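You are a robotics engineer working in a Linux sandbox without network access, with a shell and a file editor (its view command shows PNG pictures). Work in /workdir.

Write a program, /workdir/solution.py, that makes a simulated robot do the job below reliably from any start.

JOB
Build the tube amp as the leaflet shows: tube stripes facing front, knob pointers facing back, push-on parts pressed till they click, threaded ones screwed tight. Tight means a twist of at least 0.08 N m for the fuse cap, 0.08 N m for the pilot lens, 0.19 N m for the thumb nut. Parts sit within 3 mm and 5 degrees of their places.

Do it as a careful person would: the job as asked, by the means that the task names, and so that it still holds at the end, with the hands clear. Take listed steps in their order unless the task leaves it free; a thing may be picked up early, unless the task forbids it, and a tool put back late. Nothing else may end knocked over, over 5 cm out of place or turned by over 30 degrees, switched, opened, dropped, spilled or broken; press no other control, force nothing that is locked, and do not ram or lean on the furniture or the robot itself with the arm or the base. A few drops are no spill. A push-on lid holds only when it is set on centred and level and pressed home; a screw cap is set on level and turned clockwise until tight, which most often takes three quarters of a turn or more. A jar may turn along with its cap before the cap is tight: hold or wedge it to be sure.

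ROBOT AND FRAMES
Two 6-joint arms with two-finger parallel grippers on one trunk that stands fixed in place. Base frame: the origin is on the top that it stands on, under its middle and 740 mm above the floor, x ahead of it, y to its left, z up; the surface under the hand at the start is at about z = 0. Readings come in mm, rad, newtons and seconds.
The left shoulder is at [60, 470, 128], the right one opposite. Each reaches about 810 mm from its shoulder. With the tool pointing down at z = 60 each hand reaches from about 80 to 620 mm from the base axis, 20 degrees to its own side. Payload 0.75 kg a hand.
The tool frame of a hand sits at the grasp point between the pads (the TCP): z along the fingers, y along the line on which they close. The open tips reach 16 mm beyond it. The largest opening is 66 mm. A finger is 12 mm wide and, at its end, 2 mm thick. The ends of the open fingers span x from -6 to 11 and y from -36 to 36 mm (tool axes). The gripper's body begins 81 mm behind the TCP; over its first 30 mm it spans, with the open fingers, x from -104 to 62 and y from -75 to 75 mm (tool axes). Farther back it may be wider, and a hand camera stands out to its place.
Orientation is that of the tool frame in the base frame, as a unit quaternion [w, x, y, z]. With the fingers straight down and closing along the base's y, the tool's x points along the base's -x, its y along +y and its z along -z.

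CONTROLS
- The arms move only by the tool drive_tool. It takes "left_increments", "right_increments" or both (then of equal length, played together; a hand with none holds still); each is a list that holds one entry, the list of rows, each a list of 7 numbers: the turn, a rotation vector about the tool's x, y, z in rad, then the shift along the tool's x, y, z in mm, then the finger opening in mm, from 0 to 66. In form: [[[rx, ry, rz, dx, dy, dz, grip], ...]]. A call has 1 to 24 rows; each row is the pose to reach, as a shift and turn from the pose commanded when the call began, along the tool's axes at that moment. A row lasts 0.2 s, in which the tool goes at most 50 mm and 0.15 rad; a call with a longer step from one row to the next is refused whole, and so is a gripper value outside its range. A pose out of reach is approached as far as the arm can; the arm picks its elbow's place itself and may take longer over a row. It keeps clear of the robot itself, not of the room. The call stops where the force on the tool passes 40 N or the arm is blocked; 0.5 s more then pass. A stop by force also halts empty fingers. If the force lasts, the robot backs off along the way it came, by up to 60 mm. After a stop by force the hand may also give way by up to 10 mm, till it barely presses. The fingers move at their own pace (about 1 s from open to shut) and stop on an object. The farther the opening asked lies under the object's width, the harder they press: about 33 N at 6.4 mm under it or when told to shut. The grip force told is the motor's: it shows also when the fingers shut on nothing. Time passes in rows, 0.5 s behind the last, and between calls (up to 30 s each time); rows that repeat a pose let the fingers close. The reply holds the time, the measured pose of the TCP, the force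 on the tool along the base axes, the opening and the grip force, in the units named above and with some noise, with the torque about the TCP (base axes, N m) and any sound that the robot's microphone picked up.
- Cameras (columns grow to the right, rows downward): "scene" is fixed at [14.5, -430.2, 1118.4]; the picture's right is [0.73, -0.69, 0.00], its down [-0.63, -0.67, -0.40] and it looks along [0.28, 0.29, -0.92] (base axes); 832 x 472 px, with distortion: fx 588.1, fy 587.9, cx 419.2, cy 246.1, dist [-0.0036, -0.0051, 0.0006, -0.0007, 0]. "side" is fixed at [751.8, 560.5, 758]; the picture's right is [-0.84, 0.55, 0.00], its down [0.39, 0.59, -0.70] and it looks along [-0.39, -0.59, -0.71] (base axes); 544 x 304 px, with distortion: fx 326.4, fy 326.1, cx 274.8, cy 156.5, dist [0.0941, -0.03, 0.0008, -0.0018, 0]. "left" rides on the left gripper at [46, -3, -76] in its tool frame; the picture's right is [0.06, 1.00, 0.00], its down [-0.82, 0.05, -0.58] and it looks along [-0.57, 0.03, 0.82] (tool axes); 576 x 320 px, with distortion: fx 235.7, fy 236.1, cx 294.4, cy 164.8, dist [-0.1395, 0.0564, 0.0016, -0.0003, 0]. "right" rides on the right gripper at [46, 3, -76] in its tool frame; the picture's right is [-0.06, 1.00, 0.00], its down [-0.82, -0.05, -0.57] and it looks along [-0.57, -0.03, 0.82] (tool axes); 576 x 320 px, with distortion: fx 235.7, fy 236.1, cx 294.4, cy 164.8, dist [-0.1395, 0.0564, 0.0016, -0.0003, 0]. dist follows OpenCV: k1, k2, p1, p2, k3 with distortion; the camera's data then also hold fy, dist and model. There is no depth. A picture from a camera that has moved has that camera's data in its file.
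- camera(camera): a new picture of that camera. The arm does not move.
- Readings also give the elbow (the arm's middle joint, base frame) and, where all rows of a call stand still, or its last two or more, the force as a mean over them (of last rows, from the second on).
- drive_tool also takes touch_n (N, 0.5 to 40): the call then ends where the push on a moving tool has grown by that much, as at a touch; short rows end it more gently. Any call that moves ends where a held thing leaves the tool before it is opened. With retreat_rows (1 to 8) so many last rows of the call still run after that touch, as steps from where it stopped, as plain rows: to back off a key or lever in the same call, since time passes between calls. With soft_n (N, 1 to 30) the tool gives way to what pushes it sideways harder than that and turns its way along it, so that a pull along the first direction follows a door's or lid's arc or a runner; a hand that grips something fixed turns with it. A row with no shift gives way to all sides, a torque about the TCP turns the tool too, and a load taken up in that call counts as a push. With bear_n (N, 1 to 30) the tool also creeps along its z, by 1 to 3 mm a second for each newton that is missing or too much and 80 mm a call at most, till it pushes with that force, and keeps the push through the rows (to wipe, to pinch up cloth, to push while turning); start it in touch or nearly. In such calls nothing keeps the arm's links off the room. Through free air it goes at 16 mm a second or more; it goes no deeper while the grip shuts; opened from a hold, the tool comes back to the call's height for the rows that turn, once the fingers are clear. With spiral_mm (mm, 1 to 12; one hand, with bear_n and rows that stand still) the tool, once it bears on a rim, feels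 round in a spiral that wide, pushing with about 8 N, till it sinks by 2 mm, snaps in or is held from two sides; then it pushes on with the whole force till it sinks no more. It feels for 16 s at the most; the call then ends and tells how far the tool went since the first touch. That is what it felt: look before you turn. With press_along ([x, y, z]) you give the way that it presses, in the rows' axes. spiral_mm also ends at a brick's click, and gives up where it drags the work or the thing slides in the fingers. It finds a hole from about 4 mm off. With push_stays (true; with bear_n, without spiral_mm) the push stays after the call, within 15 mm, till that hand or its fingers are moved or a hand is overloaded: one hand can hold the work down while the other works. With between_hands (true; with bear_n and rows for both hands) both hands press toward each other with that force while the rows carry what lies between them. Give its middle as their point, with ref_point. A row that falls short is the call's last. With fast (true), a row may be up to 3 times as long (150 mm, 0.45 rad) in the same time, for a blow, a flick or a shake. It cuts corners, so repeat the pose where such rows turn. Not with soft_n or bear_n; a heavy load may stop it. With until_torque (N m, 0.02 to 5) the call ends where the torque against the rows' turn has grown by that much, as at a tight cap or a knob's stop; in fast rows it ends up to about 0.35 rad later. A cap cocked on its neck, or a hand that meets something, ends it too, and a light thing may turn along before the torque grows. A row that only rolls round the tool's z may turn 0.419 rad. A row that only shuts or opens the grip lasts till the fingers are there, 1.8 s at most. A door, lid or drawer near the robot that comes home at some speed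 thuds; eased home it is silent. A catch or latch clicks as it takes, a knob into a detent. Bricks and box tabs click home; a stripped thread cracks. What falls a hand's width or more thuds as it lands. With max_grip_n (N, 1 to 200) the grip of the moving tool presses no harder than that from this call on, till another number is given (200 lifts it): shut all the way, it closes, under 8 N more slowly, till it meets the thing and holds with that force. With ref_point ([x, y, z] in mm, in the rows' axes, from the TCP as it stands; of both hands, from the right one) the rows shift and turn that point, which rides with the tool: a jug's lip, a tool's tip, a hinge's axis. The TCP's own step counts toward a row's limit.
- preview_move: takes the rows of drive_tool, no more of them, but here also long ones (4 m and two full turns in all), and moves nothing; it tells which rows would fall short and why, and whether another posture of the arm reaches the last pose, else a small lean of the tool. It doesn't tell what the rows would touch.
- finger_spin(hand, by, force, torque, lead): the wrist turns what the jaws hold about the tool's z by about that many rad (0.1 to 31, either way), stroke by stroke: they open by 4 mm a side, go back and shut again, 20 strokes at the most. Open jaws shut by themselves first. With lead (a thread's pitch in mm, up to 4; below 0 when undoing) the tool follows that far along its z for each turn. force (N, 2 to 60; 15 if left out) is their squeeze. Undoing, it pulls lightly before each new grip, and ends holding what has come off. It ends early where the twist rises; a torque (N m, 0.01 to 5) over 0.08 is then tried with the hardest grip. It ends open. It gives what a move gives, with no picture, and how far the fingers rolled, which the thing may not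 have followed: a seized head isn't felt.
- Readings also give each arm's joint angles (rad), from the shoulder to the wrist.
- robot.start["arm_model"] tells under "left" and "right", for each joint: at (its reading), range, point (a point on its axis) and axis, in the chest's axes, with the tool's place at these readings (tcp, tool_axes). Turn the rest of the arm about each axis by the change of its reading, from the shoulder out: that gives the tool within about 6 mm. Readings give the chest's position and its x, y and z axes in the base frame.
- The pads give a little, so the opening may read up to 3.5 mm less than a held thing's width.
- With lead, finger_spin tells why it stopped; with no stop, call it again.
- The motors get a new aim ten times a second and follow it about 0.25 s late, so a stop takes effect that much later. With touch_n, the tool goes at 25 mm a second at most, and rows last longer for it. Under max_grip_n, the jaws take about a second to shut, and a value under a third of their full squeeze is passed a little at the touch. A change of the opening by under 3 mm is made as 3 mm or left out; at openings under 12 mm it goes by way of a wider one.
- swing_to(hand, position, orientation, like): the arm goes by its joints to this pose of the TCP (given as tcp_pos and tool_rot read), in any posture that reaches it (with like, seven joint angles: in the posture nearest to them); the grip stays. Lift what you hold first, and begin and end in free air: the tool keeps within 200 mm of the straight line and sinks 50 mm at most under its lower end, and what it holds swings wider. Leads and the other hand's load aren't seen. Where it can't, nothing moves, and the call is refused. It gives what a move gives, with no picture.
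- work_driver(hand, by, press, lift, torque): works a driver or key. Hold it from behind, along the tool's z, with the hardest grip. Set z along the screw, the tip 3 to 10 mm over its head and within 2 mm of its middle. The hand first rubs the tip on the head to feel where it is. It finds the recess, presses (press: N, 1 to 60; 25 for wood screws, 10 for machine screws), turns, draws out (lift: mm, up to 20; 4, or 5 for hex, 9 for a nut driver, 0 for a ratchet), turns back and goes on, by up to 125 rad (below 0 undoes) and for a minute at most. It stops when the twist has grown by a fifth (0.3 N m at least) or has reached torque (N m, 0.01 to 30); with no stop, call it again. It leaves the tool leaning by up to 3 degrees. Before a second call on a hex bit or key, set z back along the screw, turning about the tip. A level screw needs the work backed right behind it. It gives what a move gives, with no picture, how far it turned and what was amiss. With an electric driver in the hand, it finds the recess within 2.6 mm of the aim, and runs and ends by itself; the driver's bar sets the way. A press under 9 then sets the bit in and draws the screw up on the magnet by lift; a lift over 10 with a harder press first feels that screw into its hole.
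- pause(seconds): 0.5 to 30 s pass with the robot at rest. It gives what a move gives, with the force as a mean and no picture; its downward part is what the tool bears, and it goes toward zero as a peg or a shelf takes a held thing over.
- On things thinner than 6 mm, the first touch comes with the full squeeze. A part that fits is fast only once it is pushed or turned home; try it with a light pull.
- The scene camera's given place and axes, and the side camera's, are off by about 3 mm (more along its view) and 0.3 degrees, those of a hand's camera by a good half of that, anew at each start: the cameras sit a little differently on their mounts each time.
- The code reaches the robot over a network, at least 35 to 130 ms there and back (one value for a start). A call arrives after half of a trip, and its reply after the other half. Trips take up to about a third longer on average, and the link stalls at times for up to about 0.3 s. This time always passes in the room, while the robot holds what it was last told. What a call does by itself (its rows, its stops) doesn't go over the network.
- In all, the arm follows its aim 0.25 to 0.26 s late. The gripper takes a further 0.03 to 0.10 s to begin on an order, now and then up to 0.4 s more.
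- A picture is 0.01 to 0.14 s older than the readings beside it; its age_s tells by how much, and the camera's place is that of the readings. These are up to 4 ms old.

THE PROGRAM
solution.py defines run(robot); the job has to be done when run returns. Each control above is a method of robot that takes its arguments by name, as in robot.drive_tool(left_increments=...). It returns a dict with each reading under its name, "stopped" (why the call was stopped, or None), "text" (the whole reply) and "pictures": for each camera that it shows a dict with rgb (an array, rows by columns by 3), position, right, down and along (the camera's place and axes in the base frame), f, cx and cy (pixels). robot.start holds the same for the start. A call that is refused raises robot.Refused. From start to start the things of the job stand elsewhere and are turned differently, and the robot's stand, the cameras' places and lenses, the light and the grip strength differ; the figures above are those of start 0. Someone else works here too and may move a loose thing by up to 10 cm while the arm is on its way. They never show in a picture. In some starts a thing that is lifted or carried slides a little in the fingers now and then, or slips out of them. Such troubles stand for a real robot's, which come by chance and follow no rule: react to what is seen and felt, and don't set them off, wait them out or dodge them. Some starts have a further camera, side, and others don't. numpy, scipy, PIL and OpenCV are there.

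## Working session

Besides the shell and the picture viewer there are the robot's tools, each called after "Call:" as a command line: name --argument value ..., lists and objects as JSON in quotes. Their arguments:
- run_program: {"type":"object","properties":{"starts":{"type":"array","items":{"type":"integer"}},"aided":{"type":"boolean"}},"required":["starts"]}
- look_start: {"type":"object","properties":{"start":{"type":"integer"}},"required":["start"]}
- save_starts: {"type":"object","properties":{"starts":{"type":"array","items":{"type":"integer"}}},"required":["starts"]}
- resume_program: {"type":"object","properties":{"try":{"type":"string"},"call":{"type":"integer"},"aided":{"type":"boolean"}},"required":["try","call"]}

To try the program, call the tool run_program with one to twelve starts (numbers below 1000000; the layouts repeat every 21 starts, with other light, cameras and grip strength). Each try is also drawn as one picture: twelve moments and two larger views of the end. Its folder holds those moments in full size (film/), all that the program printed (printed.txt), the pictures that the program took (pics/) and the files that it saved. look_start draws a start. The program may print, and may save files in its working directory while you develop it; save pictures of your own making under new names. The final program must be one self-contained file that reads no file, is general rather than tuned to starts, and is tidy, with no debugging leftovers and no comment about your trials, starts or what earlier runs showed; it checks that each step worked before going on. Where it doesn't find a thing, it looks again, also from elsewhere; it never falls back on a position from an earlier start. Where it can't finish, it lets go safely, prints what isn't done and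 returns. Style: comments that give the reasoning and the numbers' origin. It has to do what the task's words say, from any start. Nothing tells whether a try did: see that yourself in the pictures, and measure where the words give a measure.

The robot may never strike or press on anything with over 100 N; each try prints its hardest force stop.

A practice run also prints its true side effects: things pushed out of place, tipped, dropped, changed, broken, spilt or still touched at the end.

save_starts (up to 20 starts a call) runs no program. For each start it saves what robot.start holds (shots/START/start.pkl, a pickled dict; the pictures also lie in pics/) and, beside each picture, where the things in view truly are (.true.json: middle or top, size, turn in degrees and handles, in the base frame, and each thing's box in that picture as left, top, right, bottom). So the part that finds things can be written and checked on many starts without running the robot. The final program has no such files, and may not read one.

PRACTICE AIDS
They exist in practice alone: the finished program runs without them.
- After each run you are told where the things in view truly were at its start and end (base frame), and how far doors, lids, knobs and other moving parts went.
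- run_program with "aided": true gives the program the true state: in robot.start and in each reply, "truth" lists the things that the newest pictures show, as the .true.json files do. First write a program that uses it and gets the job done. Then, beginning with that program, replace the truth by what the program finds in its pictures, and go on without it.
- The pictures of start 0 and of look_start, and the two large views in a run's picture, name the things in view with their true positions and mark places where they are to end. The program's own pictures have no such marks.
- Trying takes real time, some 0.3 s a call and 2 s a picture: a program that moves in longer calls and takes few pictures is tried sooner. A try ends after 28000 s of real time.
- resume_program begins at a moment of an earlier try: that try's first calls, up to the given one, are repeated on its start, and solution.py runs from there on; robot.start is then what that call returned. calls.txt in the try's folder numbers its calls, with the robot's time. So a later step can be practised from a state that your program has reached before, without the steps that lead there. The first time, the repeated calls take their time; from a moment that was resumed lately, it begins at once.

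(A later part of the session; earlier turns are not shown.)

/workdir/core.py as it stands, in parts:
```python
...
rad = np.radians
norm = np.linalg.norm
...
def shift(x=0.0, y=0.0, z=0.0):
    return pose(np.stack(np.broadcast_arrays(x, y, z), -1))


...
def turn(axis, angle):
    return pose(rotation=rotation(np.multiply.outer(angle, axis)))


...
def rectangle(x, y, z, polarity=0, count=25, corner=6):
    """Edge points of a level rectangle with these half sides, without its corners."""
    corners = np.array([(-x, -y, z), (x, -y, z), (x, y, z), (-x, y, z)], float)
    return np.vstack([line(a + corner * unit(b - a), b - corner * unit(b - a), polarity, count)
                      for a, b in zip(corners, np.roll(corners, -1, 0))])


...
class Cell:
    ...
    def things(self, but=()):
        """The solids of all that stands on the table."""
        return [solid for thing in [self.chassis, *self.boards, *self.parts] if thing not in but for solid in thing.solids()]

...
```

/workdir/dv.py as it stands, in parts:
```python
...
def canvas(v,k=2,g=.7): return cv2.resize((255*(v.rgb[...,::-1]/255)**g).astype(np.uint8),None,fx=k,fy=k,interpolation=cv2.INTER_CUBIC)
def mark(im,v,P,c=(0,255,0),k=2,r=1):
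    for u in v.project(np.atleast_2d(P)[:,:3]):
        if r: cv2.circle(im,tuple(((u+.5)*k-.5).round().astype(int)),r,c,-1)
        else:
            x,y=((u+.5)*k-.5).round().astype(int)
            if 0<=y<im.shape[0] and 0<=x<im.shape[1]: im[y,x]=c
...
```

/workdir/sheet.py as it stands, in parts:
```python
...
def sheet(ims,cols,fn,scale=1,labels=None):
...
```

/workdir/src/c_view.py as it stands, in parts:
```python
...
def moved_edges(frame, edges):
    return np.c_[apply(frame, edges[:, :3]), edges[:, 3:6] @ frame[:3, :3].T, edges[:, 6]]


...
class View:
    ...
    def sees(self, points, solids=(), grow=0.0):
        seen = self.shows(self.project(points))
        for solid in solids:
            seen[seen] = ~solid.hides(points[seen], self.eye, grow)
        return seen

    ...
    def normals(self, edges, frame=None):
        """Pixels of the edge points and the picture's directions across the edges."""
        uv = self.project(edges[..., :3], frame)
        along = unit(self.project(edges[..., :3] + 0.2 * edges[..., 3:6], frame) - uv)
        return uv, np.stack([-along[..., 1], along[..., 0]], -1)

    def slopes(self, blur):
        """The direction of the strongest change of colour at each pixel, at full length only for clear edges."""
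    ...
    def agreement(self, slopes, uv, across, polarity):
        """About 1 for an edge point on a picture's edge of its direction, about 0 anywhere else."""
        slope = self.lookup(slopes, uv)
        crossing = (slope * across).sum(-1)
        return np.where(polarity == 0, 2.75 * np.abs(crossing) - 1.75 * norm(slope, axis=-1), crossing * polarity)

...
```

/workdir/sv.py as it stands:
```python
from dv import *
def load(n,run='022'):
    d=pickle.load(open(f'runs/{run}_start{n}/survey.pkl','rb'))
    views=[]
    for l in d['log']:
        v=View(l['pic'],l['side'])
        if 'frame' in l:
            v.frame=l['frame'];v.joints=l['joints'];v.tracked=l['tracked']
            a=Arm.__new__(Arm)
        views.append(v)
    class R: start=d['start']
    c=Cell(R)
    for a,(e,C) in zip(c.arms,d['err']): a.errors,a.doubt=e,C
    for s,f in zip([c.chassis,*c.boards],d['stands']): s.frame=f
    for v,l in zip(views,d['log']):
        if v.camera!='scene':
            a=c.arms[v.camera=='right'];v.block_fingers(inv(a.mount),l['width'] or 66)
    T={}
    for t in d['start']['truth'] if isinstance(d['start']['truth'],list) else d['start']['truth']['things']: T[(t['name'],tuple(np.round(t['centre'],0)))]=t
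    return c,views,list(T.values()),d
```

View /workdir/v/a.png

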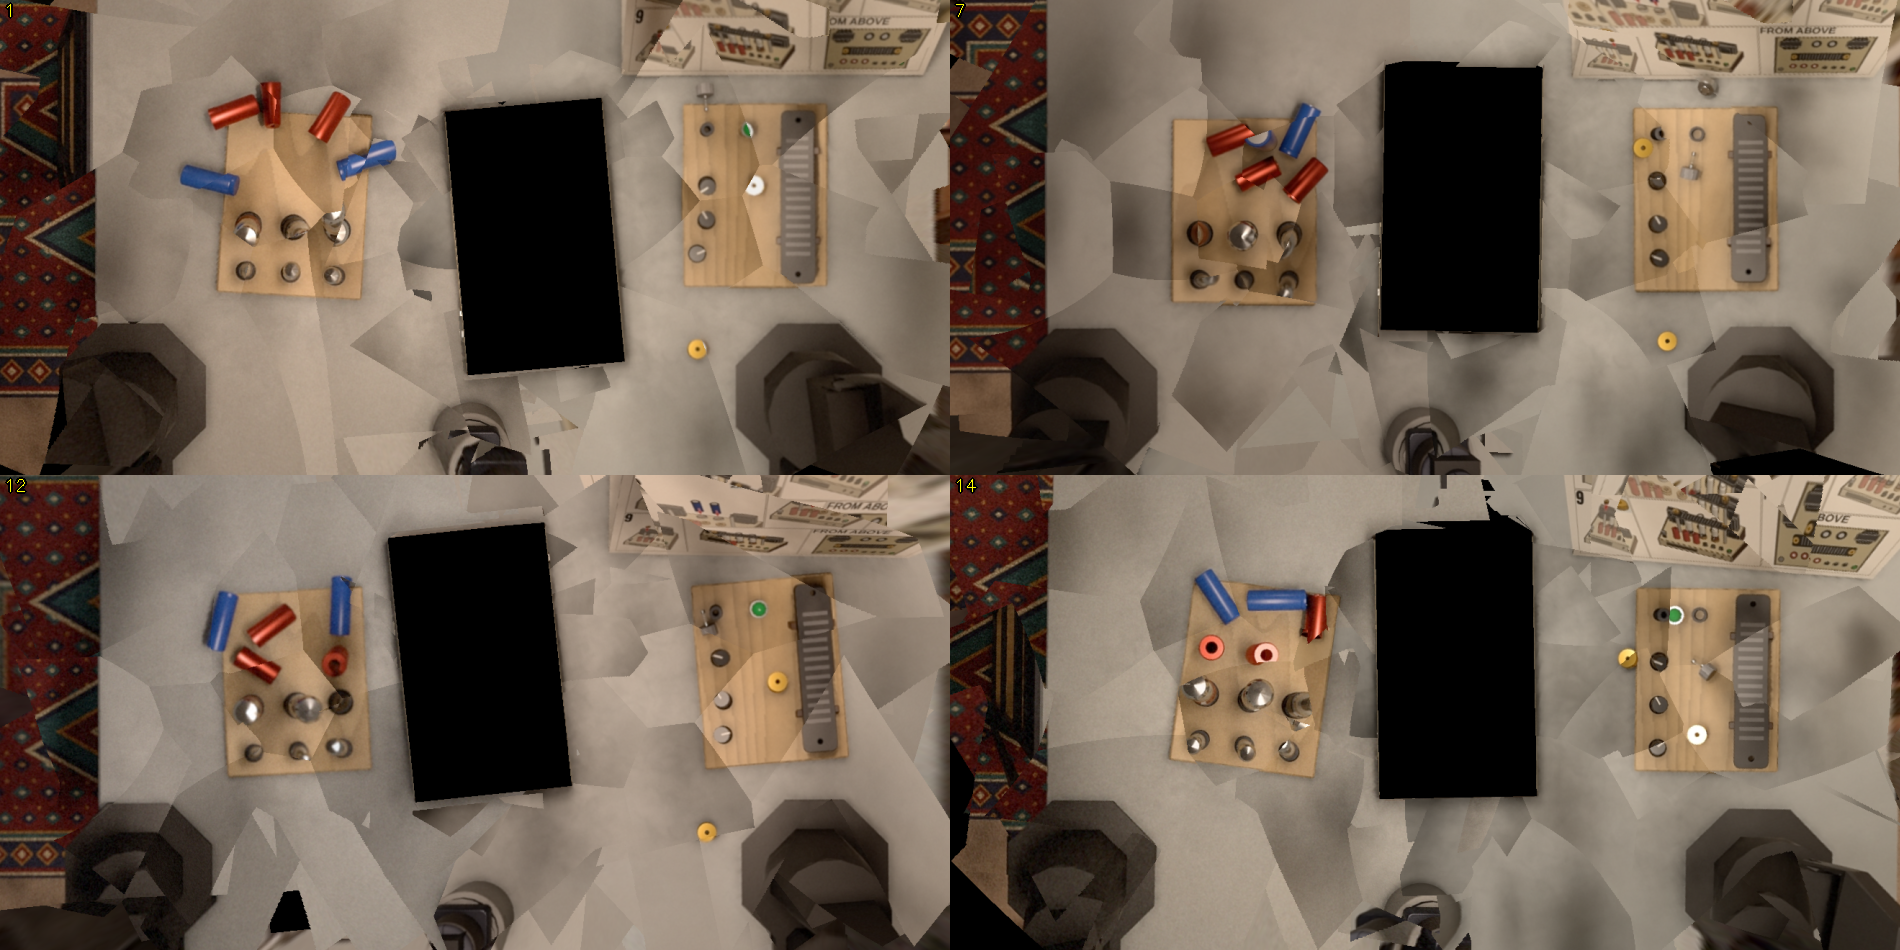

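```bash
cd /workdir && cat > t32.py <<'E'
from sv import *
ims=[]
for n in (2,13,7):
    c,views,T,d=load(n)
    P=np.array([[505,-260,5.],[505,-420,5],[505,-580,5]]);sol=c.things()
    sc=[v.sees(P,sol).sum()/norm(v.eye-P[1]) if v.camera=='right' else 0 for v in views]
    for i in np.argsort(sc)[::-1][:2]: ims.append(canvas(views[i],1,.8))
sheet(ims,2,'v/a.png',1.6)
E
python3 t32.py
```

```text
(no output)
```

View /workdir/v/a.png

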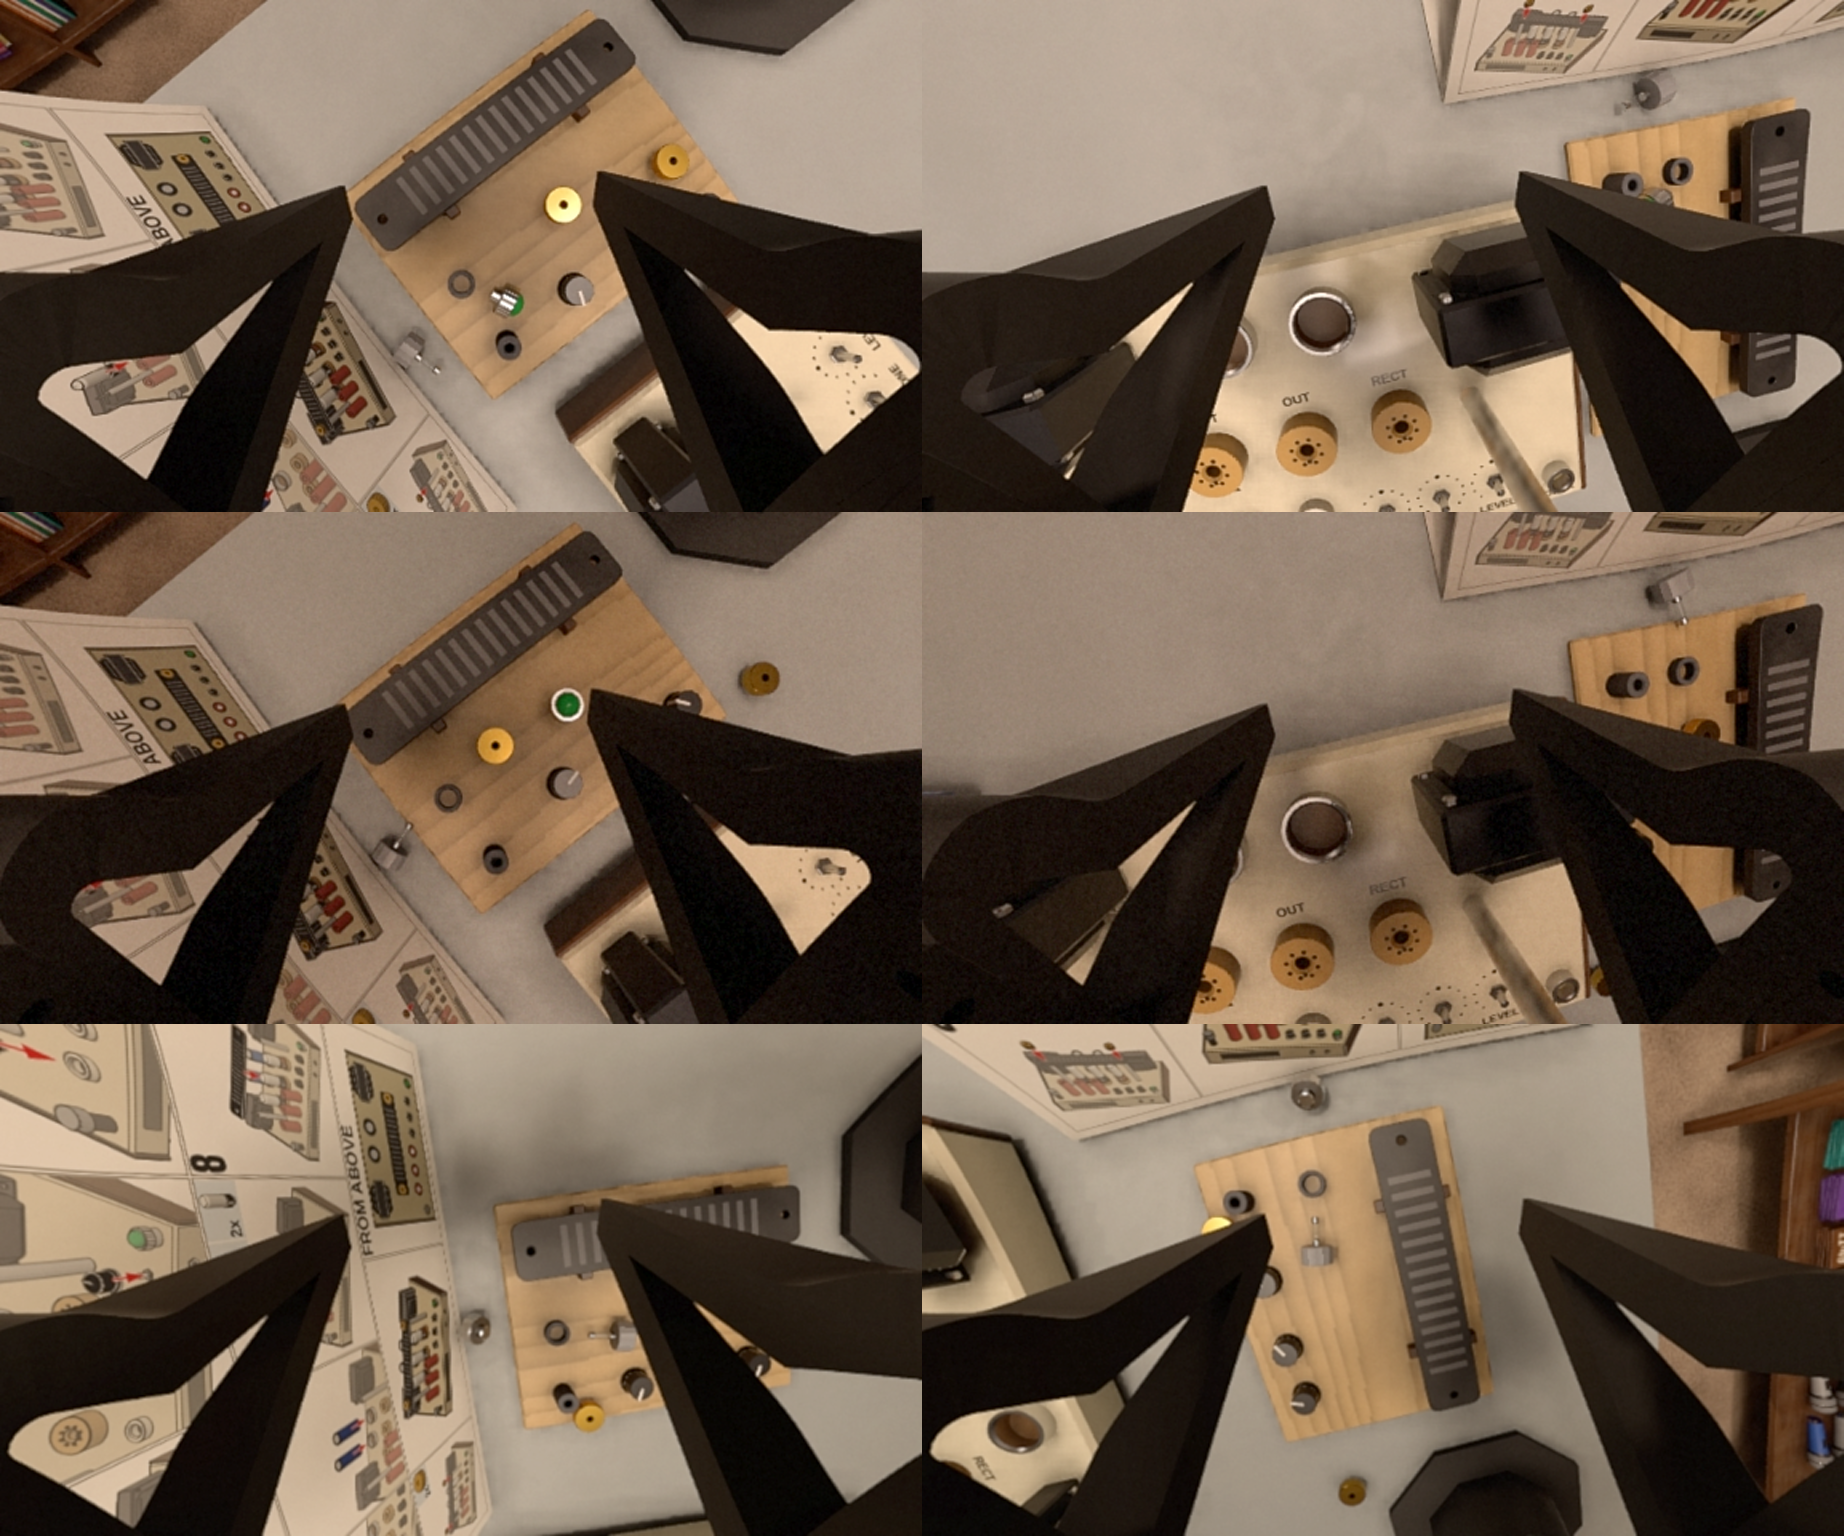

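```bash
cd /workdir && cat > t33.py <<'E'
from sv import *
from scipy.optimize import minimize
ims=[]
for n in (2,13,7,1,14):
    c,views,T,d=load(n);vs=[v for v in views if v.camera=='right'];sol=[s for s in c.things() if s.half.min()>12]
    def edges(p):
        x,y,yaw,lean,W,H=p
        return moved_edges(shift(x,y)@turn(Z,rad(yaw))@turn(Y,rad(lean-90))@shift(H/2),rectangle(H/2,W/2,0,0,40))
    def score(p,blur,vs=vs):
        e=edges(p);tot=0
        for v in vs:
            uv,ac=v.normals(e);s=v.sees(e[:,:3],sol);tot+=(v.agreement(v.slopes(blur),uv,ac,e[:,6])*s).sum()
        return tot
    p=np.array([508,-415,0,30,420,297.]);r=np.random.default_rng(0)
    for blur,sg in((3,6),(2,3),(1.3,1.5),(1,.7)):
        s=score(p,blur)
        for i in range(250):
            q=p+r.normal(0,1,6)*sg*[1,1,.3,.3,1,1.5]*(r.random(6)<.4);t=score(q,blur)
            if t>s:p,s=q,t
    print(n,p,s)
    im=canvas(views[0],1,.8);mark(im,views[0],edges(p),k=1,r=1);ims.append(im[100:420,480:])
sheet(ims,5,'v/a.png',1)
E
python3 t33.py
```

```text
2 [ 511.79 -415.01    0.93   27.86  426.72  249.28] 236.1238241167976
13 [ 513.6  -415.81    0.38   29.89  421.19  254.35] 230.86850812677164
7 [ 515.09 -414.1     0.95   27.89  418.12  200.89] 264.5209010384028
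1 [ 520.03 -412.6     0.05   25.3   423.12  162.71] 287.6755147134373
14 [ 495.76 -415.88   -4.28   28.01  423.69  246.8 ] 355.52778040956014
```

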